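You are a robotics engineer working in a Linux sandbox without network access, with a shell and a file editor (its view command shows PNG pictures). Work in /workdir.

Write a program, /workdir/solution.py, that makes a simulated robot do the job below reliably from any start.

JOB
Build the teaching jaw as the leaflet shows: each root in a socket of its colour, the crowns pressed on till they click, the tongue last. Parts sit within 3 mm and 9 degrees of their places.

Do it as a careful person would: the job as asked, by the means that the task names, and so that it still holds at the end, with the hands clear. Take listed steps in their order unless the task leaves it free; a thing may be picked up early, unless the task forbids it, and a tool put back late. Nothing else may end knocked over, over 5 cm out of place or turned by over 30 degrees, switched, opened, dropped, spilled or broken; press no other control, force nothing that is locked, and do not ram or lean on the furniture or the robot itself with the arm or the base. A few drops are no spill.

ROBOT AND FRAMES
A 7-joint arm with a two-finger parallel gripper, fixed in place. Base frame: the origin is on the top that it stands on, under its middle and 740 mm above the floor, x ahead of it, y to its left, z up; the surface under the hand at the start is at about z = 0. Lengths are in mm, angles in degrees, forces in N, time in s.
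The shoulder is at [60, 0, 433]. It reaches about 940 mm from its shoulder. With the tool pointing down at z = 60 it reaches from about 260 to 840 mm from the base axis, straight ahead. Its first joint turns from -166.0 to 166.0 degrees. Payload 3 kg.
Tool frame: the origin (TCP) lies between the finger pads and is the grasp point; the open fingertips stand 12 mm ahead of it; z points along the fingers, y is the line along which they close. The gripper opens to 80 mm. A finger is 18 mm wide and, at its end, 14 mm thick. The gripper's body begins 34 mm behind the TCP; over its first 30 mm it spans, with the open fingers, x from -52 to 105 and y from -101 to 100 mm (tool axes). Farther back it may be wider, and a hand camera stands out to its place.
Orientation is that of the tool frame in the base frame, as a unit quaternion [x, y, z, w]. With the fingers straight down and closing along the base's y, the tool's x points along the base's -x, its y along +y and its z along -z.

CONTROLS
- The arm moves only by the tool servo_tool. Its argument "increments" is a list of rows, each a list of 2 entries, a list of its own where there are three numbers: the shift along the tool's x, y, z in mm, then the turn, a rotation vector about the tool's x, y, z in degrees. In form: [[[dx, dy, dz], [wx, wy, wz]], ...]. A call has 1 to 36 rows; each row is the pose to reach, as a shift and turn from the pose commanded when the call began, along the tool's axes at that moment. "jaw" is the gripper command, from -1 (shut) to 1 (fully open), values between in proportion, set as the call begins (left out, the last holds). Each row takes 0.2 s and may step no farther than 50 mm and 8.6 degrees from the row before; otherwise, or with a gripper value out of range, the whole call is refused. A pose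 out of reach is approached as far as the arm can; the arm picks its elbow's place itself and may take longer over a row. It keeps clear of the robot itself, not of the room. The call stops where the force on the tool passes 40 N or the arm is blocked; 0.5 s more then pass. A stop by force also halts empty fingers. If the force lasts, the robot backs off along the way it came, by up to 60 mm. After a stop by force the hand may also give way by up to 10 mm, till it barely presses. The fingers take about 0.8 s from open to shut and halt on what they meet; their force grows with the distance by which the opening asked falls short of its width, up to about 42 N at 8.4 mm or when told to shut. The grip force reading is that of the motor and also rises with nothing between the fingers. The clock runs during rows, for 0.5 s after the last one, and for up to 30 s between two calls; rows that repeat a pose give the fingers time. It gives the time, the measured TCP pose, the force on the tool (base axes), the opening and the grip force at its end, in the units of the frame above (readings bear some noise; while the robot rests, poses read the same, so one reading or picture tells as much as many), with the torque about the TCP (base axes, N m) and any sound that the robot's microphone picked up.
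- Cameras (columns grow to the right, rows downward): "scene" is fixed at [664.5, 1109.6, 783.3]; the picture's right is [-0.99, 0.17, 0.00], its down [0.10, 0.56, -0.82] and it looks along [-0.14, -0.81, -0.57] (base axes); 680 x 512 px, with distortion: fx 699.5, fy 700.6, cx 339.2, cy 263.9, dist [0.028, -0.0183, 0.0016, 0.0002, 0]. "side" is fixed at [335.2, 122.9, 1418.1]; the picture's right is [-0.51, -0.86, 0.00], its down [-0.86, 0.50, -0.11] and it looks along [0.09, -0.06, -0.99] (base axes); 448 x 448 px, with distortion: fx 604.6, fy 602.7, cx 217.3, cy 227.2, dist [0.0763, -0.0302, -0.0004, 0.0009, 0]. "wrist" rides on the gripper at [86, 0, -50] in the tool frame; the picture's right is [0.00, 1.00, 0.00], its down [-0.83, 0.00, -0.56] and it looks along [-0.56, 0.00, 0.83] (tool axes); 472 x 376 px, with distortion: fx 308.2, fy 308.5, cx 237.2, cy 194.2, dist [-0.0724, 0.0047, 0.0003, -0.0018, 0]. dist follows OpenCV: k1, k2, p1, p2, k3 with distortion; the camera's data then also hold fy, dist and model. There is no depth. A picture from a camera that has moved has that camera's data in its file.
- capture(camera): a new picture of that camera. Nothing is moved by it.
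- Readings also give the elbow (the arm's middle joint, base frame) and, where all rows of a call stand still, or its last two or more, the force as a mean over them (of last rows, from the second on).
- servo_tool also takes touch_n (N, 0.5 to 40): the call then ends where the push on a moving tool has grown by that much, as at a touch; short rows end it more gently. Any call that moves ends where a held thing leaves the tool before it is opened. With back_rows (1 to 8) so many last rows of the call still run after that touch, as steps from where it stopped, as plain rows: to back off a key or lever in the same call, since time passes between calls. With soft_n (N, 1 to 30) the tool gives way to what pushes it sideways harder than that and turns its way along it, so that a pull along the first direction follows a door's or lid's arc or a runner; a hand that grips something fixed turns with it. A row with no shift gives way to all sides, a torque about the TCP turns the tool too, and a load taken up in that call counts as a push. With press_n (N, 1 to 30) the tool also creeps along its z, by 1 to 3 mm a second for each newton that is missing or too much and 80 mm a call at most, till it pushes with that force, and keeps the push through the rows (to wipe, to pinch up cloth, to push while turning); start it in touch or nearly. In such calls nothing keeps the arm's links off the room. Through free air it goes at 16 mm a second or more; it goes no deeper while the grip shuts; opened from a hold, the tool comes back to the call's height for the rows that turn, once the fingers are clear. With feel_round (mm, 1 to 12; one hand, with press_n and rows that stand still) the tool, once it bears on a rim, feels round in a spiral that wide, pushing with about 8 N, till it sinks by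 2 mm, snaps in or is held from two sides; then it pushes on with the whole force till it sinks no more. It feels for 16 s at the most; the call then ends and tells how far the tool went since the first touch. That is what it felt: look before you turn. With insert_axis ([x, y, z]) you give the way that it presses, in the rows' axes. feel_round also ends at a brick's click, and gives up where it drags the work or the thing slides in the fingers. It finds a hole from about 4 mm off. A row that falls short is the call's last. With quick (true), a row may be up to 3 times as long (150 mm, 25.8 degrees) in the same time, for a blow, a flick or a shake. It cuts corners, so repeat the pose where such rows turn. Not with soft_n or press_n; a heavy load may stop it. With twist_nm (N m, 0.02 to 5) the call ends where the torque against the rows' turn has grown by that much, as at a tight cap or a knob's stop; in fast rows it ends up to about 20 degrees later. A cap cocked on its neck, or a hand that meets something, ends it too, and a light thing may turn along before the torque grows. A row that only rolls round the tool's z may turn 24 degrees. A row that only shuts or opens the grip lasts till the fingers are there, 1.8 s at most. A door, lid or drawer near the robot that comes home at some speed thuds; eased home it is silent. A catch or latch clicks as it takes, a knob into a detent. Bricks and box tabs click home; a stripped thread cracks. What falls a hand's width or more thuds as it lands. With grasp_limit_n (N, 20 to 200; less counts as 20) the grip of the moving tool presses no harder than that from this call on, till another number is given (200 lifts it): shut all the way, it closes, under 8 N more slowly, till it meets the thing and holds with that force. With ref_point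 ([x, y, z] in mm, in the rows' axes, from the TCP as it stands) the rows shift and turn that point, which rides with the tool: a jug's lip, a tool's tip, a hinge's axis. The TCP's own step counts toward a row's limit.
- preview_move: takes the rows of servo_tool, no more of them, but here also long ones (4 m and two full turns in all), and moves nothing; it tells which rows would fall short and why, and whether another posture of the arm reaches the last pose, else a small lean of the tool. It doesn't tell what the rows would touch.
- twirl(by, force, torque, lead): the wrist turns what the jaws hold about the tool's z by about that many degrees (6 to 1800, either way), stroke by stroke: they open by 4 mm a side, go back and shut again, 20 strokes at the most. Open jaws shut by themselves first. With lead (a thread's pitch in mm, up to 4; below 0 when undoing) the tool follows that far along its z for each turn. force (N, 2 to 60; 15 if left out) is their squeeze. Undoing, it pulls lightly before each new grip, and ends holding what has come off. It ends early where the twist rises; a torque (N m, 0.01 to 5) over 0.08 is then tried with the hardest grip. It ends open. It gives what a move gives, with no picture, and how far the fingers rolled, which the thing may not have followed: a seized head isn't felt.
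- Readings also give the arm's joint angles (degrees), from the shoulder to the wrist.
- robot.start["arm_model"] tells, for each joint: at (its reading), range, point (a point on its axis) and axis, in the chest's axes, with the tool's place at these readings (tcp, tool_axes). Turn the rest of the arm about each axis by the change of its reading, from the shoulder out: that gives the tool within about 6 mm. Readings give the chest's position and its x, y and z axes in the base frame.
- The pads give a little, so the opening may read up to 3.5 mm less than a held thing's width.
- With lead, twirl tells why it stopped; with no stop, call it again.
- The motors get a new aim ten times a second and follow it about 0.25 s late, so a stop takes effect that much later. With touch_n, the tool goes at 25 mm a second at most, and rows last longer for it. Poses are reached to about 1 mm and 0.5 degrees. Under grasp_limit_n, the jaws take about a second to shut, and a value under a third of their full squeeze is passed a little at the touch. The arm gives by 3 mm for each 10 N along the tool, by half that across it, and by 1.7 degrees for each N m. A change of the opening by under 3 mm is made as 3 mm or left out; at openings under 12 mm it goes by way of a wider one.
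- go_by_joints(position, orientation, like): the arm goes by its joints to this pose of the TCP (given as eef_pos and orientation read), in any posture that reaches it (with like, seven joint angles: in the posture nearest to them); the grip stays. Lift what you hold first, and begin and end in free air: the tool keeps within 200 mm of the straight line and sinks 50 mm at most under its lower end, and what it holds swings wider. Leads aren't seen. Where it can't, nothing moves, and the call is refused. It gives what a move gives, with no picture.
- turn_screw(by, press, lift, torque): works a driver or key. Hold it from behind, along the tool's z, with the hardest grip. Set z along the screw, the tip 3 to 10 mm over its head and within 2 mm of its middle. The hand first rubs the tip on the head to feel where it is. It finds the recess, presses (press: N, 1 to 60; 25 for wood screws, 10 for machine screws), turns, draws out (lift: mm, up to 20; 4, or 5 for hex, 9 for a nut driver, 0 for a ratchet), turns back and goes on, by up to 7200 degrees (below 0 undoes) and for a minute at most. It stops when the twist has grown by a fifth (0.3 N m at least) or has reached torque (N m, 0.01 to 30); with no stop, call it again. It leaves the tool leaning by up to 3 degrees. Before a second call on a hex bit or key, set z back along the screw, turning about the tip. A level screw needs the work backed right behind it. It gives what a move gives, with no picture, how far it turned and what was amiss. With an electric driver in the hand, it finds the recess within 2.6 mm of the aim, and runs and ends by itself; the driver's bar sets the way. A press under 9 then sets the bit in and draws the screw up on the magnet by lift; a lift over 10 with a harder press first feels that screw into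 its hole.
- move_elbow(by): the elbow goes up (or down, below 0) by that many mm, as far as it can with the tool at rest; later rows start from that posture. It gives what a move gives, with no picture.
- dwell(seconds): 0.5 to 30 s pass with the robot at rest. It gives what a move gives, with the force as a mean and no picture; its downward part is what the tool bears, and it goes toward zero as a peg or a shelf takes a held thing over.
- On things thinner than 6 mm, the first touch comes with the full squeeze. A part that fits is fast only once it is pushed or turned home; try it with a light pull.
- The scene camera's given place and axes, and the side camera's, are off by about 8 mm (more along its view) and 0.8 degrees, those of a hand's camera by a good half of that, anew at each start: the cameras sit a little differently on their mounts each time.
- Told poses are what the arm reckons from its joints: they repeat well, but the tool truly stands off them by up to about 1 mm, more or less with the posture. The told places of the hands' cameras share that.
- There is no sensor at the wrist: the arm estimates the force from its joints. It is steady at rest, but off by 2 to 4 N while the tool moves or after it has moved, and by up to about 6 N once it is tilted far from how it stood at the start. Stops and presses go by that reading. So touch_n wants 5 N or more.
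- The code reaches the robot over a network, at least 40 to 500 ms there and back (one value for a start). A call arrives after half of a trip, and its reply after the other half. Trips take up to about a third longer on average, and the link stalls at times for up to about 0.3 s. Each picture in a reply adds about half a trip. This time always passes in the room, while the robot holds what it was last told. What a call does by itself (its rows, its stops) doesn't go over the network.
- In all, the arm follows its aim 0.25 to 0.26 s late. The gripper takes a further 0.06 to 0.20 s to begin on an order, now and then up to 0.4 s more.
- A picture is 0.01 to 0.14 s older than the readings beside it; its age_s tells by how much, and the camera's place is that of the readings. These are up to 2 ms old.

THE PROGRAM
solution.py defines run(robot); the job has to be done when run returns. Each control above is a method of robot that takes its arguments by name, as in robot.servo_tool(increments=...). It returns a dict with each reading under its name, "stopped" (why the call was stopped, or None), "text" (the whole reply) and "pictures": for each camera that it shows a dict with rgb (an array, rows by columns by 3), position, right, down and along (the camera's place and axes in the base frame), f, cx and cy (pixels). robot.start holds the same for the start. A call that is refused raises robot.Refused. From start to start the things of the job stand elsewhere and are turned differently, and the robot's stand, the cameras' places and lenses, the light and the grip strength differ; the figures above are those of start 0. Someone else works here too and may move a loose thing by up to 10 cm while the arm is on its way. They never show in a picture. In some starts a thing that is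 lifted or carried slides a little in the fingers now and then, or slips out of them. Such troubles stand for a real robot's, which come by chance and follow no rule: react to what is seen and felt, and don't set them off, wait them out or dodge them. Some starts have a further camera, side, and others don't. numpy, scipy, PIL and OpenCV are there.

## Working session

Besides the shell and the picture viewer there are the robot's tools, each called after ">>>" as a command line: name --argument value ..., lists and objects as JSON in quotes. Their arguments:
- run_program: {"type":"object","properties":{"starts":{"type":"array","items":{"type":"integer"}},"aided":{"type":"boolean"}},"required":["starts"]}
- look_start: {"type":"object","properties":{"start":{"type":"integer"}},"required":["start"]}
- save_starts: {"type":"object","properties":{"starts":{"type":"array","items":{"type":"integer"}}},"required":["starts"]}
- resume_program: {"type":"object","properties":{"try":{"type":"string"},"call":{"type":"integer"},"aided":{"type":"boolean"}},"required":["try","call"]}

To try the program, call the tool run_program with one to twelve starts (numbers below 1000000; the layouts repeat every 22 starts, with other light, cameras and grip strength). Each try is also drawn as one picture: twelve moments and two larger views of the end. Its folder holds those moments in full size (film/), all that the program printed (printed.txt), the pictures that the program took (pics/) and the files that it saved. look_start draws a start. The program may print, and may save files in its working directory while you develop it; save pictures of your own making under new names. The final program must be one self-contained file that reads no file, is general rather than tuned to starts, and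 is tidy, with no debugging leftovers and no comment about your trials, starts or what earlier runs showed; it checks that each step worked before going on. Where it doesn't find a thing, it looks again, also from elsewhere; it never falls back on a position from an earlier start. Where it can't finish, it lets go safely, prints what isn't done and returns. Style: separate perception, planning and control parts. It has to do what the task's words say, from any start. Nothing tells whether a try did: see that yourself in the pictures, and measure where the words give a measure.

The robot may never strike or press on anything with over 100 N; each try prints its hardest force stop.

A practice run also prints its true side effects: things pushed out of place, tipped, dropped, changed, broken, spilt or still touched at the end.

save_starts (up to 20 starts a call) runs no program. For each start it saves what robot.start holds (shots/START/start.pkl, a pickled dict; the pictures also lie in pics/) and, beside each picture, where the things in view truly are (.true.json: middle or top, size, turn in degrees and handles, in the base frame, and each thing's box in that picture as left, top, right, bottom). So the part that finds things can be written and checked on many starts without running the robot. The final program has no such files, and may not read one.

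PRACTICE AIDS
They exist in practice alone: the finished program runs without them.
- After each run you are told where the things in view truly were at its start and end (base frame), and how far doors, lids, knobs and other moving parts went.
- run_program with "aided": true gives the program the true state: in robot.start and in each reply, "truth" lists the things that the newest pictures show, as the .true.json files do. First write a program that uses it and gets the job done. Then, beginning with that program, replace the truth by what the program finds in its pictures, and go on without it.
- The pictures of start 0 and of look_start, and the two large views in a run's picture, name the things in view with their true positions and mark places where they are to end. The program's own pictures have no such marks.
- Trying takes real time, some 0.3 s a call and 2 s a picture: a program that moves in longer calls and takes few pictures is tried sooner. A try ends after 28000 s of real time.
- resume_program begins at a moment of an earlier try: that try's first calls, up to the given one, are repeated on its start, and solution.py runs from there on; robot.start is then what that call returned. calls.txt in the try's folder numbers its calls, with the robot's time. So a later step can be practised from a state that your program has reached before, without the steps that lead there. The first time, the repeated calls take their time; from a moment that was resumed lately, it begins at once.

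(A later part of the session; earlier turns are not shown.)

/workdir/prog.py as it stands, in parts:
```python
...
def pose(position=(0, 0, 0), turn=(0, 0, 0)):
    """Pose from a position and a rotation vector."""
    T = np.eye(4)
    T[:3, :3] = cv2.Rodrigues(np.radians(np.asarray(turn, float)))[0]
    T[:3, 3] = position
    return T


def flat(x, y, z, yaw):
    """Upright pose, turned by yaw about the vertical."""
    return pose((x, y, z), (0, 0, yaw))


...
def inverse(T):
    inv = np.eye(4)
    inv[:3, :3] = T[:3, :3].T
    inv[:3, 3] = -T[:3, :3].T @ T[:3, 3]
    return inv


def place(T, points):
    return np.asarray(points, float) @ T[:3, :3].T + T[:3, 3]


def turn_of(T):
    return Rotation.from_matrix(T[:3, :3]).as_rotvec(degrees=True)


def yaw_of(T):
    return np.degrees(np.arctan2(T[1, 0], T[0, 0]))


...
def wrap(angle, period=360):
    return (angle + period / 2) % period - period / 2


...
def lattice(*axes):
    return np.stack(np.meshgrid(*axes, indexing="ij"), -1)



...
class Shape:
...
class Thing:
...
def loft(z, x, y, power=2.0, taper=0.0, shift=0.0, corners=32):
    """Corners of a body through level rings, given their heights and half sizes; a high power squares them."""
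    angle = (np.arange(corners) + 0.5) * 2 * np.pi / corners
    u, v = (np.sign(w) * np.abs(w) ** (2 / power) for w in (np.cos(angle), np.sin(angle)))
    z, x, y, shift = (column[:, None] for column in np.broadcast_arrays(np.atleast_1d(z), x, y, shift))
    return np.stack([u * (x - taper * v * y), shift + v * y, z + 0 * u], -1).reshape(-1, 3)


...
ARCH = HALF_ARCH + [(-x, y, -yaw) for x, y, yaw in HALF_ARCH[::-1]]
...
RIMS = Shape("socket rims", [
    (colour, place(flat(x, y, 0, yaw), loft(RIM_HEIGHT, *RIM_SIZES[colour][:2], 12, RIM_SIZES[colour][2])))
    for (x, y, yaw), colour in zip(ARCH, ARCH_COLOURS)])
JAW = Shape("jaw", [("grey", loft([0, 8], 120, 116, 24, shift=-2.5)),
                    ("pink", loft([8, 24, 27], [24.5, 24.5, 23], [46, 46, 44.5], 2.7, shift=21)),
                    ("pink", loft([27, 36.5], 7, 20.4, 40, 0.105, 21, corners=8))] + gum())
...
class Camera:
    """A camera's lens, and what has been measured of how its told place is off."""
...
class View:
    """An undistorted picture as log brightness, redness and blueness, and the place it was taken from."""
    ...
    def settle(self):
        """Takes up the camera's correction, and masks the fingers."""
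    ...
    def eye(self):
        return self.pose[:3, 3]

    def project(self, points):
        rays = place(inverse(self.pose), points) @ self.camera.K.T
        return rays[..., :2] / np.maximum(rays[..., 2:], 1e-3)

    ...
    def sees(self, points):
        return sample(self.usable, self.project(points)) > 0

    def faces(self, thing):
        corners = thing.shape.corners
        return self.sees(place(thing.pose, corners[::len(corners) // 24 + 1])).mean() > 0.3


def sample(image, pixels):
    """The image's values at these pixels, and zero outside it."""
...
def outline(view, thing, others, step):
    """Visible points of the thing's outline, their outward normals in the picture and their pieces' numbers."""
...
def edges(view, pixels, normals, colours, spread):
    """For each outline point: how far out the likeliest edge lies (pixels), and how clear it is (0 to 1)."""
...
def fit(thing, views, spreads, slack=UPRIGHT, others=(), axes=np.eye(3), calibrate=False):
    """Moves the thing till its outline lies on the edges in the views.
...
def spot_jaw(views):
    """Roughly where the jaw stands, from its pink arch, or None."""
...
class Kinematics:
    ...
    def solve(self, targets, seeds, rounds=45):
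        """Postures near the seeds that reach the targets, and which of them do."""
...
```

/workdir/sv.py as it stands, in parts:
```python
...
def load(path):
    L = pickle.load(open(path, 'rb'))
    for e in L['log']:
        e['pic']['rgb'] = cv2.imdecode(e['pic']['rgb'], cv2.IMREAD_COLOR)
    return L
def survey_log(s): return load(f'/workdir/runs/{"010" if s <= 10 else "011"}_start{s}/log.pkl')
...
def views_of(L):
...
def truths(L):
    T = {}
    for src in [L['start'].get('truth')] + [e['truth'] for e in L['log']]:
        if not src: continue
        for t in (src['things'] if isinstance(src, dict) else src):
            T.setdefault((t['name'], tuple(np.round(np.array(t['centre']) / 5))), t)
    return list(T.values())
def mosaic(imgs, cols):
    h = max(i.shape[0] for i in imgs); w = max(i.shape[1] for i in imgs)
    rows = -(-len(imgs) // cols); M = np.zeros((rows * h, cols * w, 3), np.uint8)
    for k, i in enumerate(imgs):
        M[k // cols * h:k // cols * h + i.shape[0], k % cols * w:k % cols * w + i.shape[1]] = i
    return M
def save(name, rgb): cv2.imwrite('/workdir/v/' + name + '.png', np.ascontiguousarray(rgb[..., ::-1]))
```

View /workdir/v/a.png

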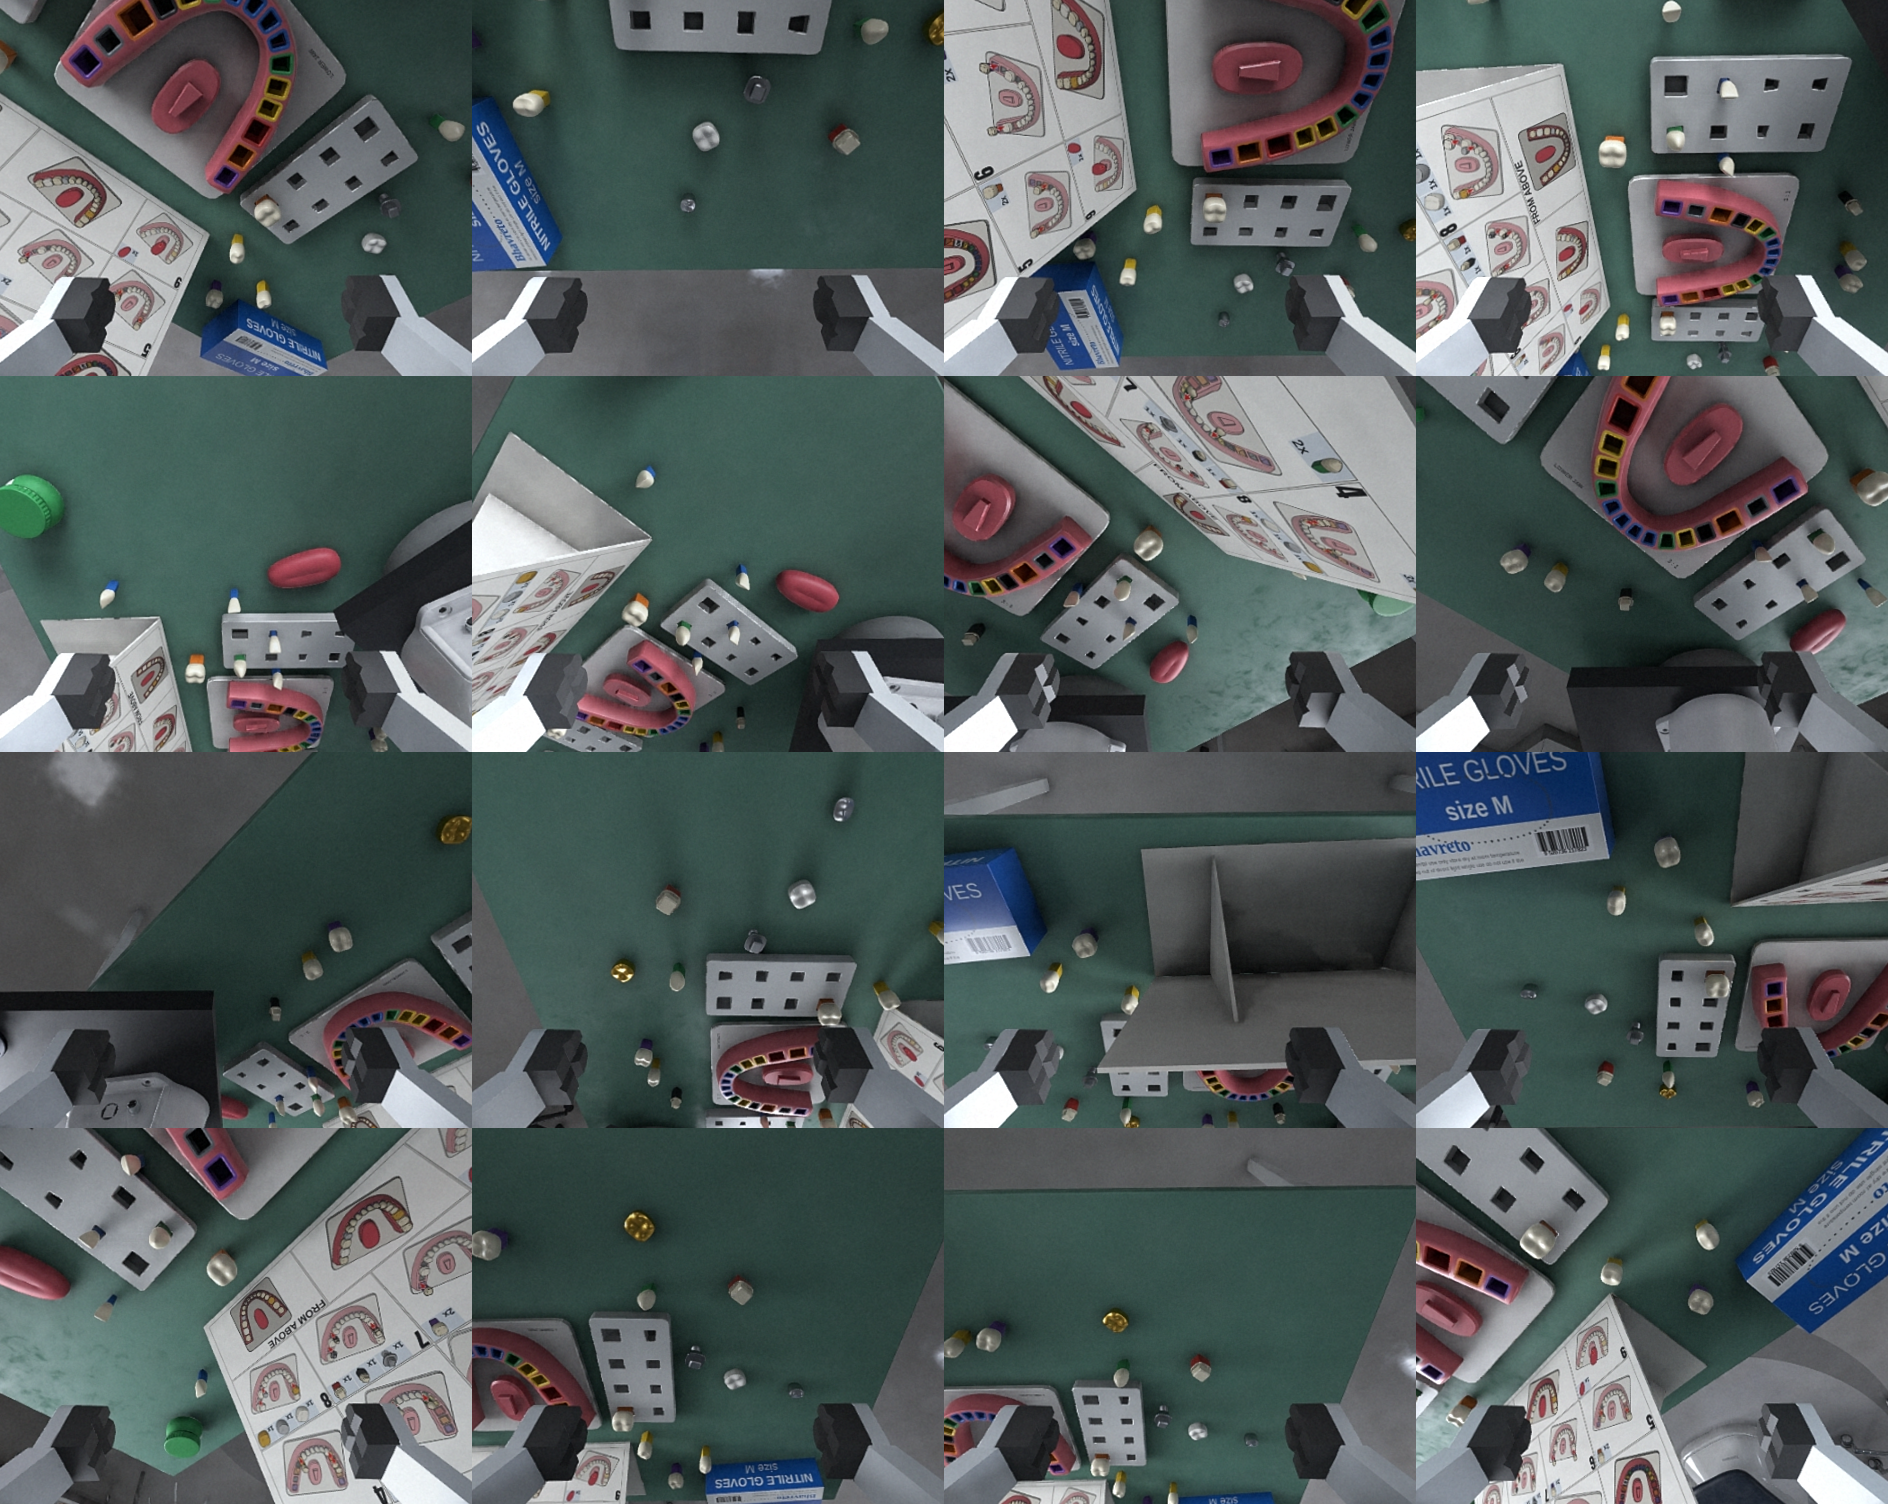

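```bash
cd /workdir && cat > t_j2.py <<'EOF'
from sv import *
out={}
for s in range(22):
    L=survey_log(s); V=views_of(L); T=[t for t in truths(L) if t['name']=='teaching jaw'][0]
    t0=time.time()
    jaw=spot_jaw(V); e0=(jaw.pose[:2,3]-T['centre'][:2]).round(), round(wrap(yaw_of(jaw.pose)-T['yaw']))
    t1=time.time()
    r=fit(jaw,V,[6,4,3,2,1.5],calibrate=True)
    for v in V: v.settle()
    t2=time.time()
    r2=fit(Thing(RIMS,r.thing.pose),V,[1.5,1,.8,.6,.6],calibrate=True)
    for v in V: v.settle()
    c=V[0].camera.correction
    P=r2.thing.pose
    print(s,e0,place(inverse(P),T['centre'])[:2],round(wrap(yaw_of(P)-T['yaw']),1),'sup',round(r.support,2),round(r2.support,2),r2.count,c[:3,3],turn_of(c),np.round([t1-t0,t2-t1,time.time()-t2],1))
    out[s]=(P,c)
pickle.dump(out,open('cal0.pkl','wb'))
EOF
OMP_NUM_THREADS=1 python3 t_j2.py
```

```text
0 (array([2., 0.]), -6) [-0.55 -2.5 ] -0.6 sup 0.37 0.35 2200 [ 4.96  4.71 -4.13] [ 0.51 -0.25  0.46] [0.5 0.3 0.2]
1 (array([3., 1.]), -1) [-0.61 -1.74] -0.0 sup 0.36 0.3 2590 [-3.15 -0.82  1.02] [-0.46 -0.25  0.4 ] [0.5 0.3 0.2]
2 (array([ 5., -4.]), -1) [-0.67 -2.7 ] 0.2 sup 0.34 0.3 1805 [-3.16 -6.97 -3.73] [-0.3   0.04  0.04] [0.5 0.2 0.1]
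3 (array([ 3., -1.]), -4) [-0.17 -2.14] 0.2 sup 0.27 0.24 2290 [-1.49 -1.46  2.1 ] [-0.35  0.4  -0.1 ] [0.5 0.2 0.2]
4 (array([ 4., -4.]), 0) [ 0.8  -1.93] -0.5 sup 0.29 0.25 2440 [-1.53 -2.09  2.19] [-0.46  0.29  0.03] [0.5 0.3 0.2]
5 (array([3., 0.]), -4) [ 0.46 -0.61] 0.3 sup 0.33 0.29 2545 [-2.25 -0.29 -4.64] [0.27 0.28 0.61] [0.5 0.2 0.2]
6 (array([ 4., -6.]), 3) [-1.37 -3.2 ] -0.2 sup 0.32 0.27 2744 [ 3.44 -4.71  2.17] [-0.47 -0.44  0.41] [0.5 0.3 0.2]
7 (array([6., 0.]), -5) [-0.07 -2.42] -0.4 sup 0.27 0.22 2709 [ 5.69 -5.14 13.17] [-0.35 -0.12 -0.29] [0.5 0.3 0.2]
8 (array([ 2., -2.]), 2) [-0.36 -0.08] 0.2 sup 0.32 0.28 2636 [ 0.85 -0.5   5.25] [-0.37  0.11  0.39] [0.5 0.2 0.2]
9 (array([0., 0.]), -5) [-0.54 -2.46] 0.0 sup 0.32 0.29 2634 [ 2.08 -1.07  1.86] [-0.18  0.16 -0.42] [0.5 0.3 0.2]
10 (array([ 1., -4.]), -4) [ 0.76 -2.23] -0.0 sup 0.3 0.27 2834 [ 2.45 -1.1   6.06] [ 0.33 -0.1  -0.18] [0.5 0.3 0.2]
11 (array([ 3., -4.]), 1) [-0.5  -2.72] 0.0 sup 0.34 0.33 2501 [ 0.3  -0.47 -0.38] [ 0.26 -0.22  0.  ] [0.5 0.2 0.2]
12 (array([1., 0.]), -1) [ 1.2  -2.28] 0.2 sup 0.28 0.24 2173 [-0.61 -0.95  3.38] [-0.37  0.09 -0.09] [0.5 0.3 0.2]
13 (array([ 2., -1.]), 4) [ 0.07 -3.16] 0.4 sup 0.32 0.26 2688 [-1.23  0.58  2.  ] [-0.19  0.24 -0.38] [0.5 0.3 0.2]
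14 (array([ 5., -4.]), -1) [-1.19 -2.19] -0.2 sup 0.2 0.19 3148 [  0.75 -15.04  11.96] [-1.14  0.33  0.68] [0.6 0.3 0.2]
15 (array([0., 0.]), 0) [ 0.15 -2.41] -0.5 sup 0.31 0.29 2364 [-0.54 -1.3  -4.8 ] [ 0.04 -0.27 -0.11] [0.6 0.2 0.2]
16 (array([5., 4.]), -10) [ 0.84 -3.12] -1.0 sup 0.22 0.22 2025 [ 3.57 -2.09  0.17] [ 0.32 -0.01  0.36] [0.6 0.2 0.1]
17 (array([ 2., -4.]), -1) [-0.28 -1.55] -0.2 sup 0.35 0.29 2727 [-1.28 -3.48 -6.81] [-0.12 -0.43  0.49] [0.6 0.3 0.2]
18 (array([ 4., -4.]), -1) [ 0.9  -1.86] 0.3 sup 0.34 0.31 2630 [-0.35 -2.37 -0.42] [ 0.01 -0.12 -0.12] [0.6 0.3 0.2]
19 (array([ 0., -2.]), 3) [-0.22 -2.56] 0.4 sup 0.31 0.26 2505 [-1.35  0.02  3.2 ] [-0.21  0.08  0.51] [0.5 0.3 0.2]
20 (array([ 2., -3.]), -3) [-0.13 -2.73] 0.5 sup 0.23 0.24 2679 [-6.98 -6.19 12.24] [-0.24 -0.11 -0.25] [0.6 0.3 0.2]
21 (array([1., 1.]), 1) [ 0.53 -1.29] 0.0 sup 0.28 0.22 2641 [ 2.87 -2.22 13.66] [ 0.13 -0.03 -0.14] [0.6 0.3 0.2]
```

```bash
cd /workdir && cat >> sv.py <<'EOF'
def overlay(v, things, zoom=3, centre=None, size=None, others=(), step=1.5, gain=1.0, col=(0,255,255)):
    img = (v.rgb.astype(np.float32) * gain).clip(0, 255).astype(np.uint8)
    if centre is None: x0 = y0 = 0; w, h = img.shape[1::-1]
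    else:
        c = v.project(np.asarray(centre, float)); w = h = size
        x0, y0 = int(c[0] - w / 2), int(c[1] - h / 2)
    M = np.array([[zoom, 0, -x0 * zoom + (zoom - 1) / 2], [0, zoom, -y0 * zoom + (zoom - 1) / 2]], float)
    out = cv2.warpAffine(img, M, (int(w * zoom), int(h * zoom)), flags=cv2.INTER_CUBIC)
    for t in things:
        if not v.faces(t): continue
        p, n, k = outline(v, t, others, step)
        for q in v.project(p) @ M[:, :2].T + M[:, 2]:
            x, y = int(round(q[0])), int(round(q[1]))
            if 0 <= x < out.shape[1] and 0 <= y < out.shape[0]: out[y, x] = col
    return out
def old_views(run, he, names=None):
    S = [s for s in pickle.load(open(f'/workdir/runs/{run}/shots.pkl', 'rb')) if names is None or s['name'] in names]
    cam = Camera(S[0]['pic']); cam.correction = pose(he[:3], he[3:]); V = []
    for s in S:
        v = View(cam, s['pic'], None, s['gap']); v.name = s['name']
        v.rgb = cv2.remap(s['pic']['rgb'], *cam.maps, cv2.INTER_CUBIC, borderMode=cv2.BORDER_REPLICATE); V.append(v)
    return V
HE0, HE16 = [4.04,4.56,-5.1,.34,-.16,.58], [2.71,-2.39,-1.7,.06,.21,.37]
J0, J16 = flat(425.77,57.65,0,-134.56), flat(290.38,289.52,0,-89.86)
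EOF
OMP_NUM_THREADS=1 python3 -c "
from sv import *
V=old_views('009_start16',HE16,['jaw','peg']); print(len(V))
save('a',mosaic([overlay(v,[Thing(JAW,J16)],2,step=2,gain=1.2) for v in V[:4]],2))
"
```

```text
12
```

View /workdir/v/a.png

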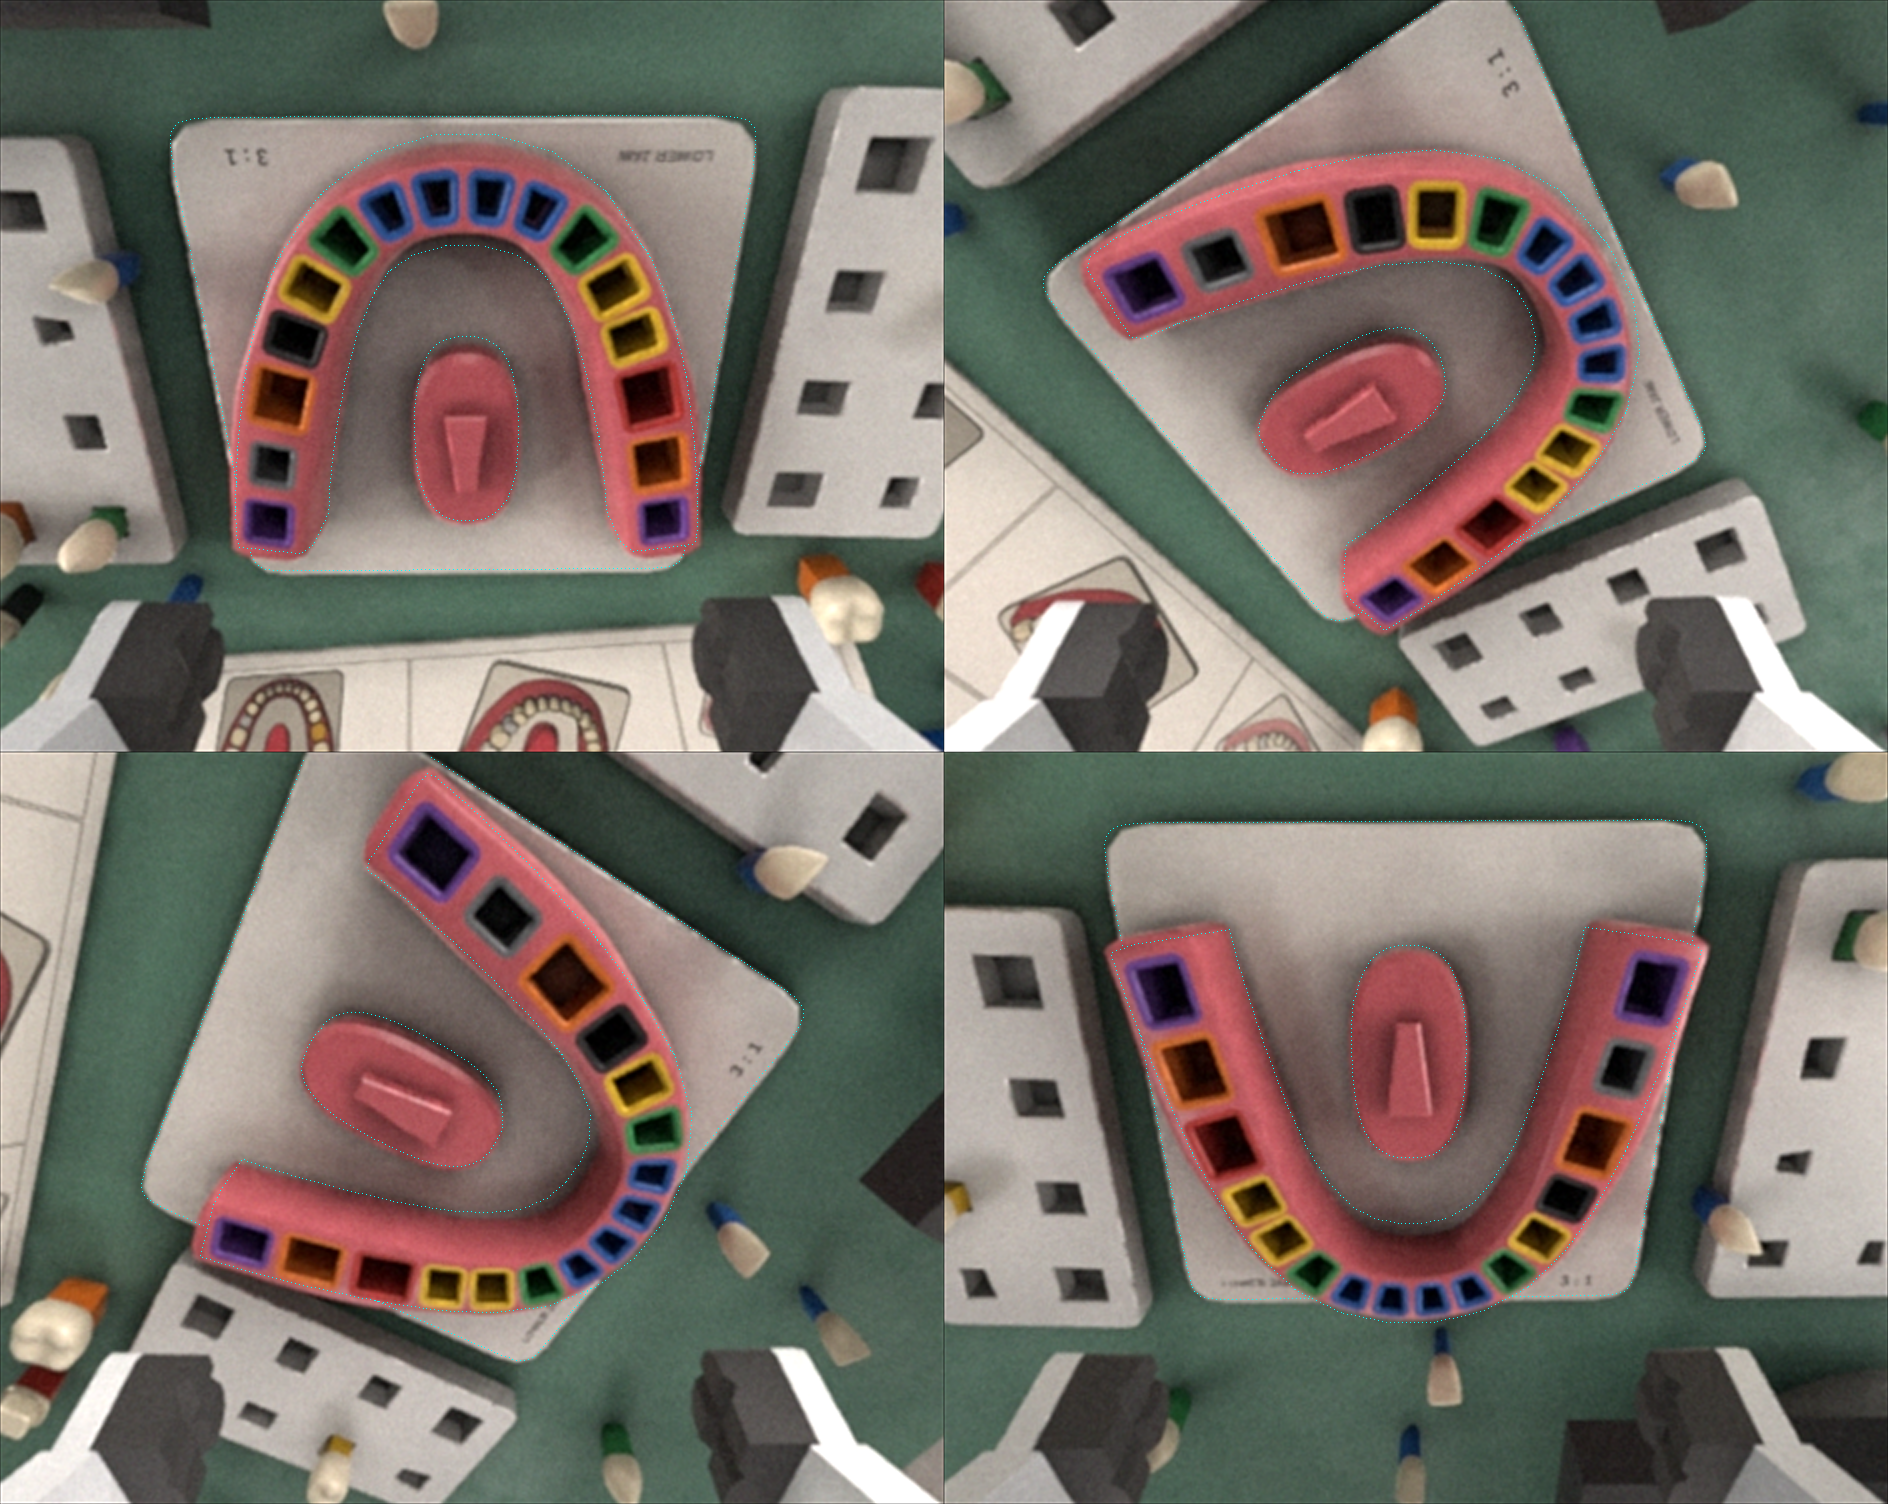

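```bash
cd /workdir && cat > tune.py <<'EOF'
from sv import *
def hull_dist(view, corners, pts):
    px = view.project(corners).clip(-3000, 3000)
    h = cv2.convexHull(px.astype(np.float32), returnPoints=False)[:, 0]; a = np.append(h[1:], h[0])
    s = px[a] - px[h]; l = np.hypot(*s.T); k = l > 1e-4
    o = (s[:, ::-1] * (1, -1))[k] / l[k, None]
    return (pts @ o.T - (o * px[h][k]).sum(1)).max(1)
def tune(make, x0, sig, groups, spreads, verbose=True, step=2.0):
    """make(x)->list of Things (one per group); groups: list of (views, others)"""
    x0 = np.array(x0, float); x = x0.copy(); sig = np.array(sig, float) * np.ones(len(x))
    for spread in spreads:
        obs = []
        for g, (t, (views, others)) in enumerate(zip(make(x), groups)):
            for v in views:
                if not v.faces(t): continue
                sc = v.camera.K[0, 0] / np.linalg.norm(t.middle - v.eye)
                p, n, k = outline(v, t, others, step)
                if len(p) < 6: continue
                px = v.project(p); m, c = edges(v, px, n, np.array(t.shape.colours)[k], max(.8, spread * sc))
                obs.append((g, v, px + m[:, None] * n, k, c, max(.8, spread * sc)))
        def res(x):
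            T = make(x); out = []
            for g, v, pts, k, c, tol in obs:
                r = np.zeros(len(pts))
                for j in np.unique(k): r[k == j] = hull_dist(v, place(T[g].pose, T[g].shape.pieces[j]), pts[k == j])
                out.append(r)
            return np.concatenate(out)
        r = res(x); J = np.array([(res(x + 0.02 * sig[i] * np.eye(len(x))[i]) - r) / (0.02 * sig[i]) for i in range(len(x))]).T
        c = np.concatenate([o[4] for o in obs]); tol = np.concatenate([np.full(len(o[4]), o[5]) for o in obs]); d = np.zeros(len(x))
        for _ in range(5):
            W = J.T * (c ** 2 / (1 + ((r + J @ d) / (.6 * tol)) ** 2) / tol) * 0.2
            d = np.linalg.solve(W @ J + np.diag(sig ** -2), -W @ r - (x - x0) / sig ** 2)
        x = x + d
        if verbose: print(spread, len(r), 'med', np.median(abs(r + J @ d)).round(3), 'sup', np.mean(c * np.exp(-((r + J @ d) / (.8 * tol)) ** 2)).round(3))
    return x
EOF
cat > t_jawshape.py <<'EOF'
from tune import *
V16=old_views('009_start16',HE16,['jaw','peg']); V0=old_views('006_start0',HE0,['jaw','peg'])
print(len(V0))
def shape(x):
    hx,hy,h,sh,pw = x[:5]; w=x[5:9]; dz=x[9:13]; ex=x[13]; p=x[14:]
    ws=np.interp(np.arange(9),[0,3,5,8],w)
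    e=place(flat(*ARCH[0][:2],0,ARCH[0][2]),[-ex,0,0])
    spots=[(e[0],e[1],-81)]+ARCH+[(-e[0],e[1],81)]; W=np.r_[ws,ws[::-1]]
    sl=[place(flat(a,b,0,y),loft([h,dz[0],dz[1]],0,[k,k-dz[2],k-dz[3]],14,corners=8)) for (a,b,y),k in zip(spots,W)]
    return Shape('jaw',[("grey",loft([0,h],hx,hy,pw,shift=sh,corners=48)),("pink",loft([h,p[0]],[p[1],p[2]],[p[3],p[4]],p[5],shift=p[6])),
       ("pink", loft([27, 36.5], 7, 20.4, 40, 0.105, 21, corners=8))]+[("pink",np.vstack(q)) for q in zip(sl,sl[1:])])
x0=[120,116,8,-2.5,18, 21,20,17,16, 34,42,1,4, 19, 27,23,23,43,43,2.7,21]
sig=[2,2,3,2,3, 3,3,3,3, 4,1,2,2, 3, 2,3,3,4,3,.4,2]
x=tune(lambda x:(lambda s:[Thing(s,J16),Thing(s,J0)])(shape(x)),x0,sig,[(V16[:8],()),(V0[:6],())],[2,1.5,1,1,.7,.7],step=4)
print(x)
save('a',mosaic([overlay(v,[Thing(shape(x),J16)],2,step=2,gain=1.2) for v in V16[2:6]],2))
EOF
OMP_NUM_THREADS=1 python3 t_jawshape.py
```

```text
10
2 7615 med 0.52 sup 0.587
1.5 7716 med 0.455 sup 0.584
1 7688 med 0.446 sup 0.508
1 7680 med 0.445 sup 0.508
0.7 7669 med 0.442 sup 0.428
0.7 7671 med 0.442 sup 0.428
[119.47 115.25  12.21  -2.6   15.18  21.36  24.26  17.38  17.72  33.42  42.58   2.82   4.74  20.58  26.98  24.01  25.26  44.45  45.86   2.6   21.22]
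```

View /workdir/v/a.png

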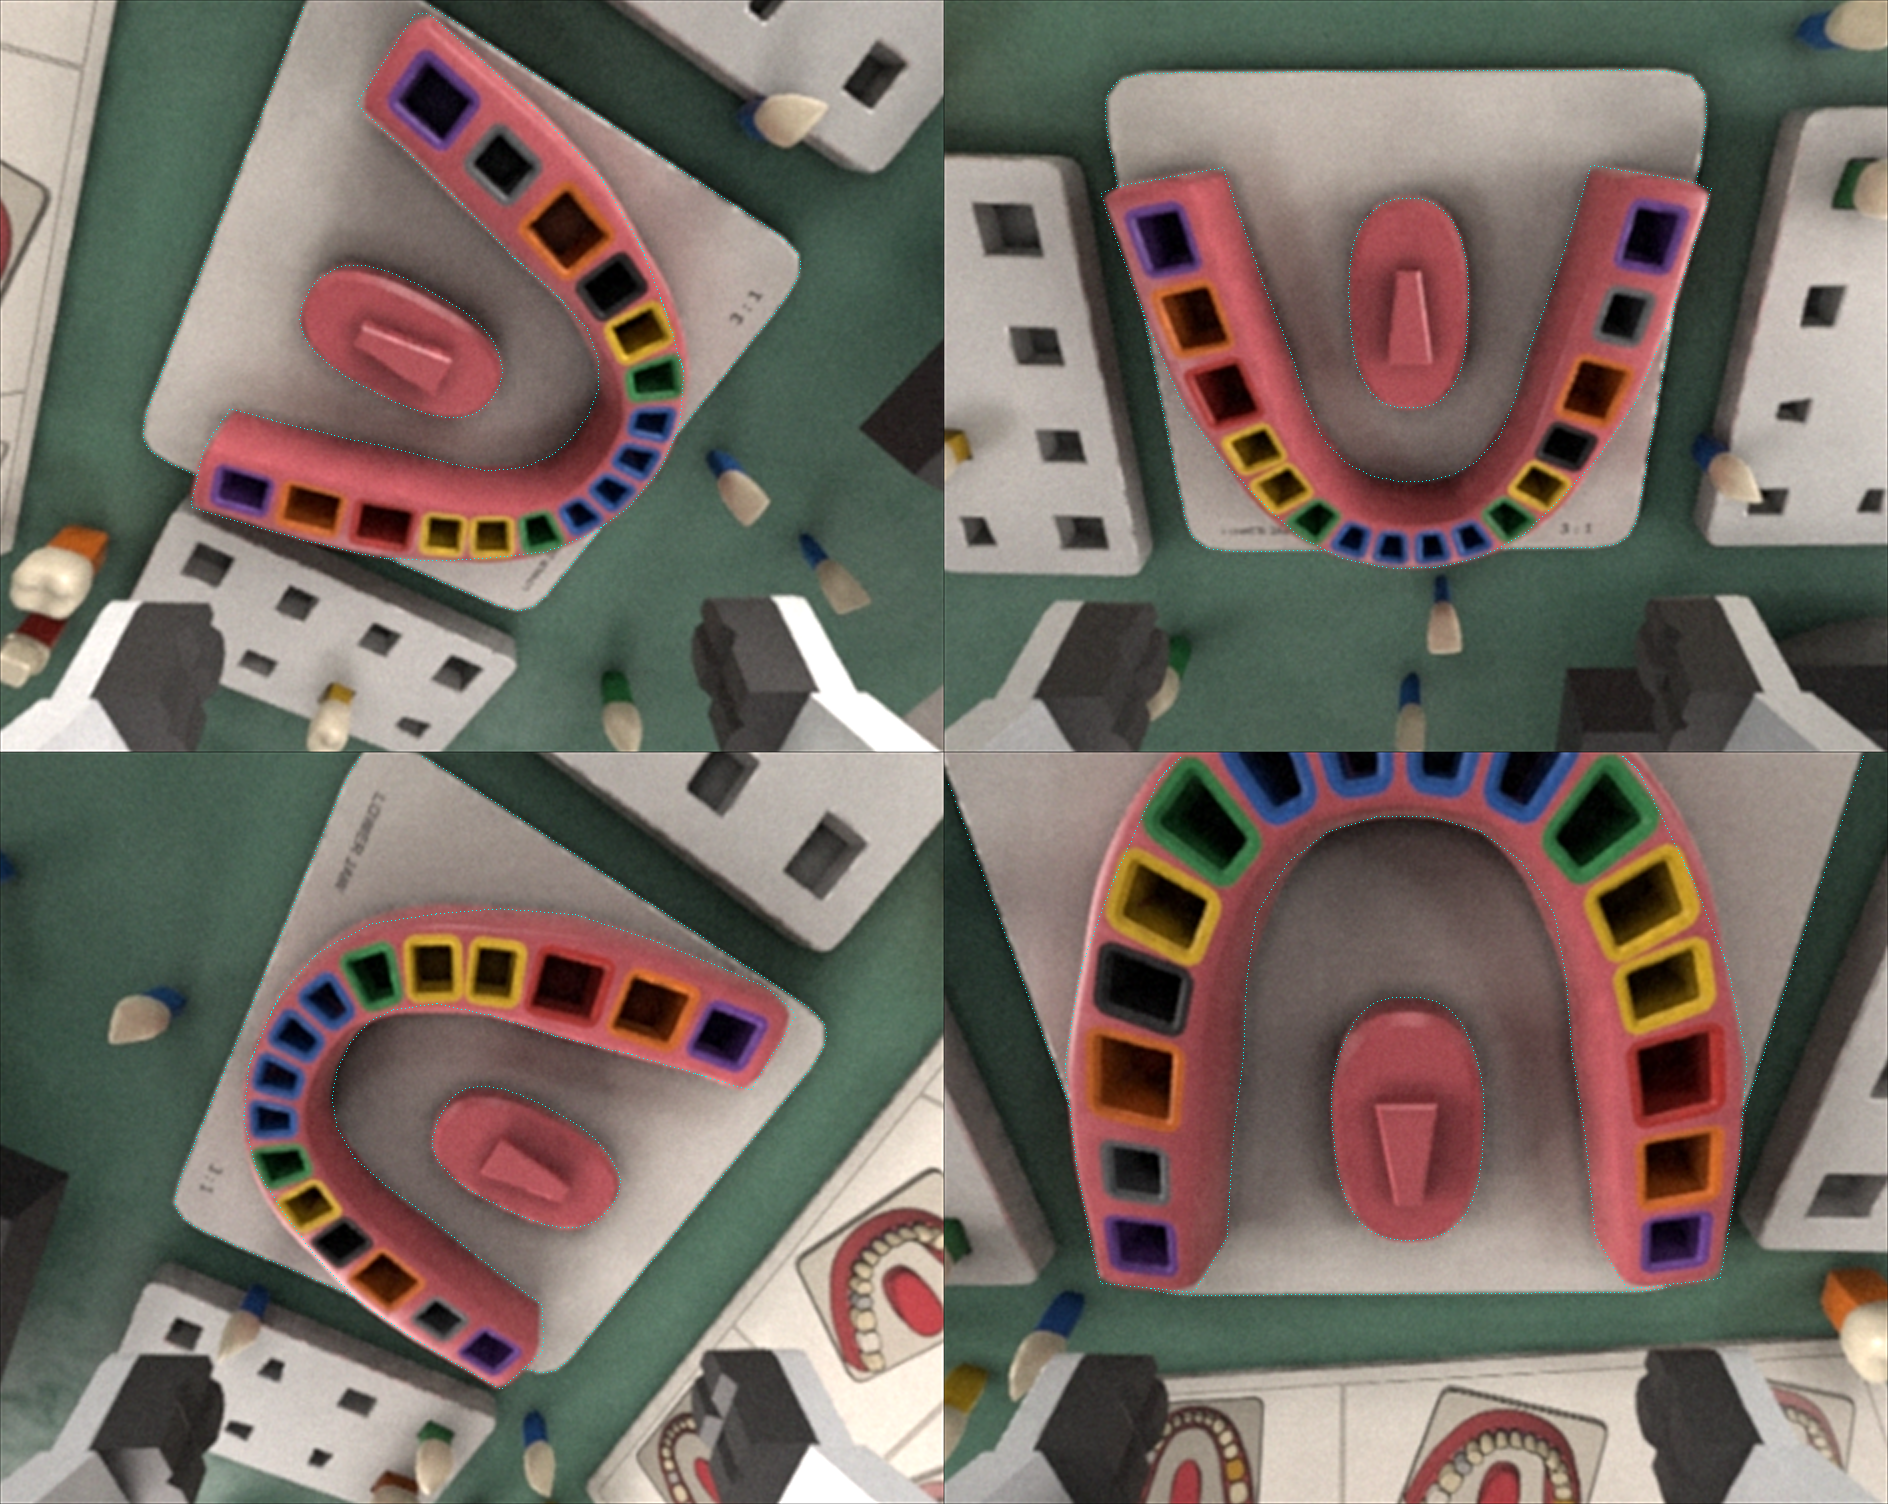

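```bash
cd /workdir && cat > t_jawshape.py <<'EOF'
from tune import *
V16=old_views('009_start16',HE16,['jaw','peg']); V0=old_views('006_start0',HE0,['jaw','peg'])
def shape(x):
    hx,hy,h,sh,pw = x[:5]; ws=x[5:14]; dz=x[14:18]; ex=x[18]; p=x[19:]
    e=place(flat(*ARCH[0][:2],0,ARCH[0][2]),[-ex,0,0])
    spots=[(e[0],e[1],-81)]+ARCH+[(-e[0],e[1],81)]; W=np.r_[ws,ws[::-1]]
    sl=[place(flat(a,b,0,y),loft([h,dz[0],dz[1]],0,[k,k-dz[2],k-dz[3]],14,corners=8)) for (a,b,y),k in zip(spots,W)]
    print(e) if 0 else 0
    return Shape('jaw',[("grey",loft([0,h],hx,hy,pw,shift=sh,corners=48)),("pink",loft([h,p[0]],[p[1],p[2]],[p[3],p[4]],p[5],shift=p[6])),
       ("pink", loft([27, 36.5], 7, 20.4, 40, 0.105, 21, corners=8))]+[("pink",np.vstack(q)) for q in zip(sl,sl[1:])])
x0=[119.5,115.3,12,-2.6,15, 21,22,23,24,22,20,18.5,17.5,17.5, 34,42,2.5,5, 20.5, 27,24,25,44.5,45.5,2.6,21]
sig=[2,2,3,2,3]+[2]*9+[4,1,2,2, 3, 2,3,3,4,3,.4,2]
x=tune(lambda x:(lambda s:[Thing(s,J16),Thing(s,J0)])(shape(x)),x0,sig,[(V16[:8],()),(V0[:6],())],[1.5,1,1,.7,.7],step=4)
print(x, place(flat(*ARCH[0][:2],0,ARCH[0][2]),[-x[18],0,0]))
EOF
OMP_NUM_THREADS=1 python3 t_jawshape.py
cat > t_ortho.py <<'EOF'
from sv import *
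cal=pickle.load(open('cal0.pkl','rb'))
ims=[]
for s in map(int,sys.argv[2:]):
    L=survey_log(s); V=views_of(L); P,c=cal[s]; V[0].camera.correction=c
    G=place(P,lattice(np.arange(340,-340,-1.2),np.arange(-520,520,1.2),[float(sys.argv[1])])[:,:,0][...,[1,0,2]])
    st=[]
    for v in V:
        v.settle(); a=sample(v.rgb.astype(np.float32),v.project(G)); a[~v.sees(G)]=np.nan; st.append(a)
    ims.append(np.nan_to_num(np.nanmedian(st,0)*1.3).clip(0,255).astype(np.uint8))
save('a',mosaic(ims,2))
EOF
OMP_NUM_THREADS=1 python3 t_ortho.py 18 0 1 5 9 11 18 2>/dev/null
```

```text
1.5 7692 med 0.418 sup 0.599
1 7683 med 0.406 sup 0.53
1 7675 med 0.404 sup 0.533
0.7 7684 med 0.401 sup 0.453
0.7 7682 med 0.399 sup 0.453
[119.4  115.19  12.42  -2.6   14.9   20.96  22.08  23.88  23.67  20.74  20.72  19.27  17.62  17.47  34.46  42.38   2.45   4.52  20.67  26.94  24.12  25.3
  44.55  45.92   2.58  21.22] [-95.92  74.96   0.  ]
```

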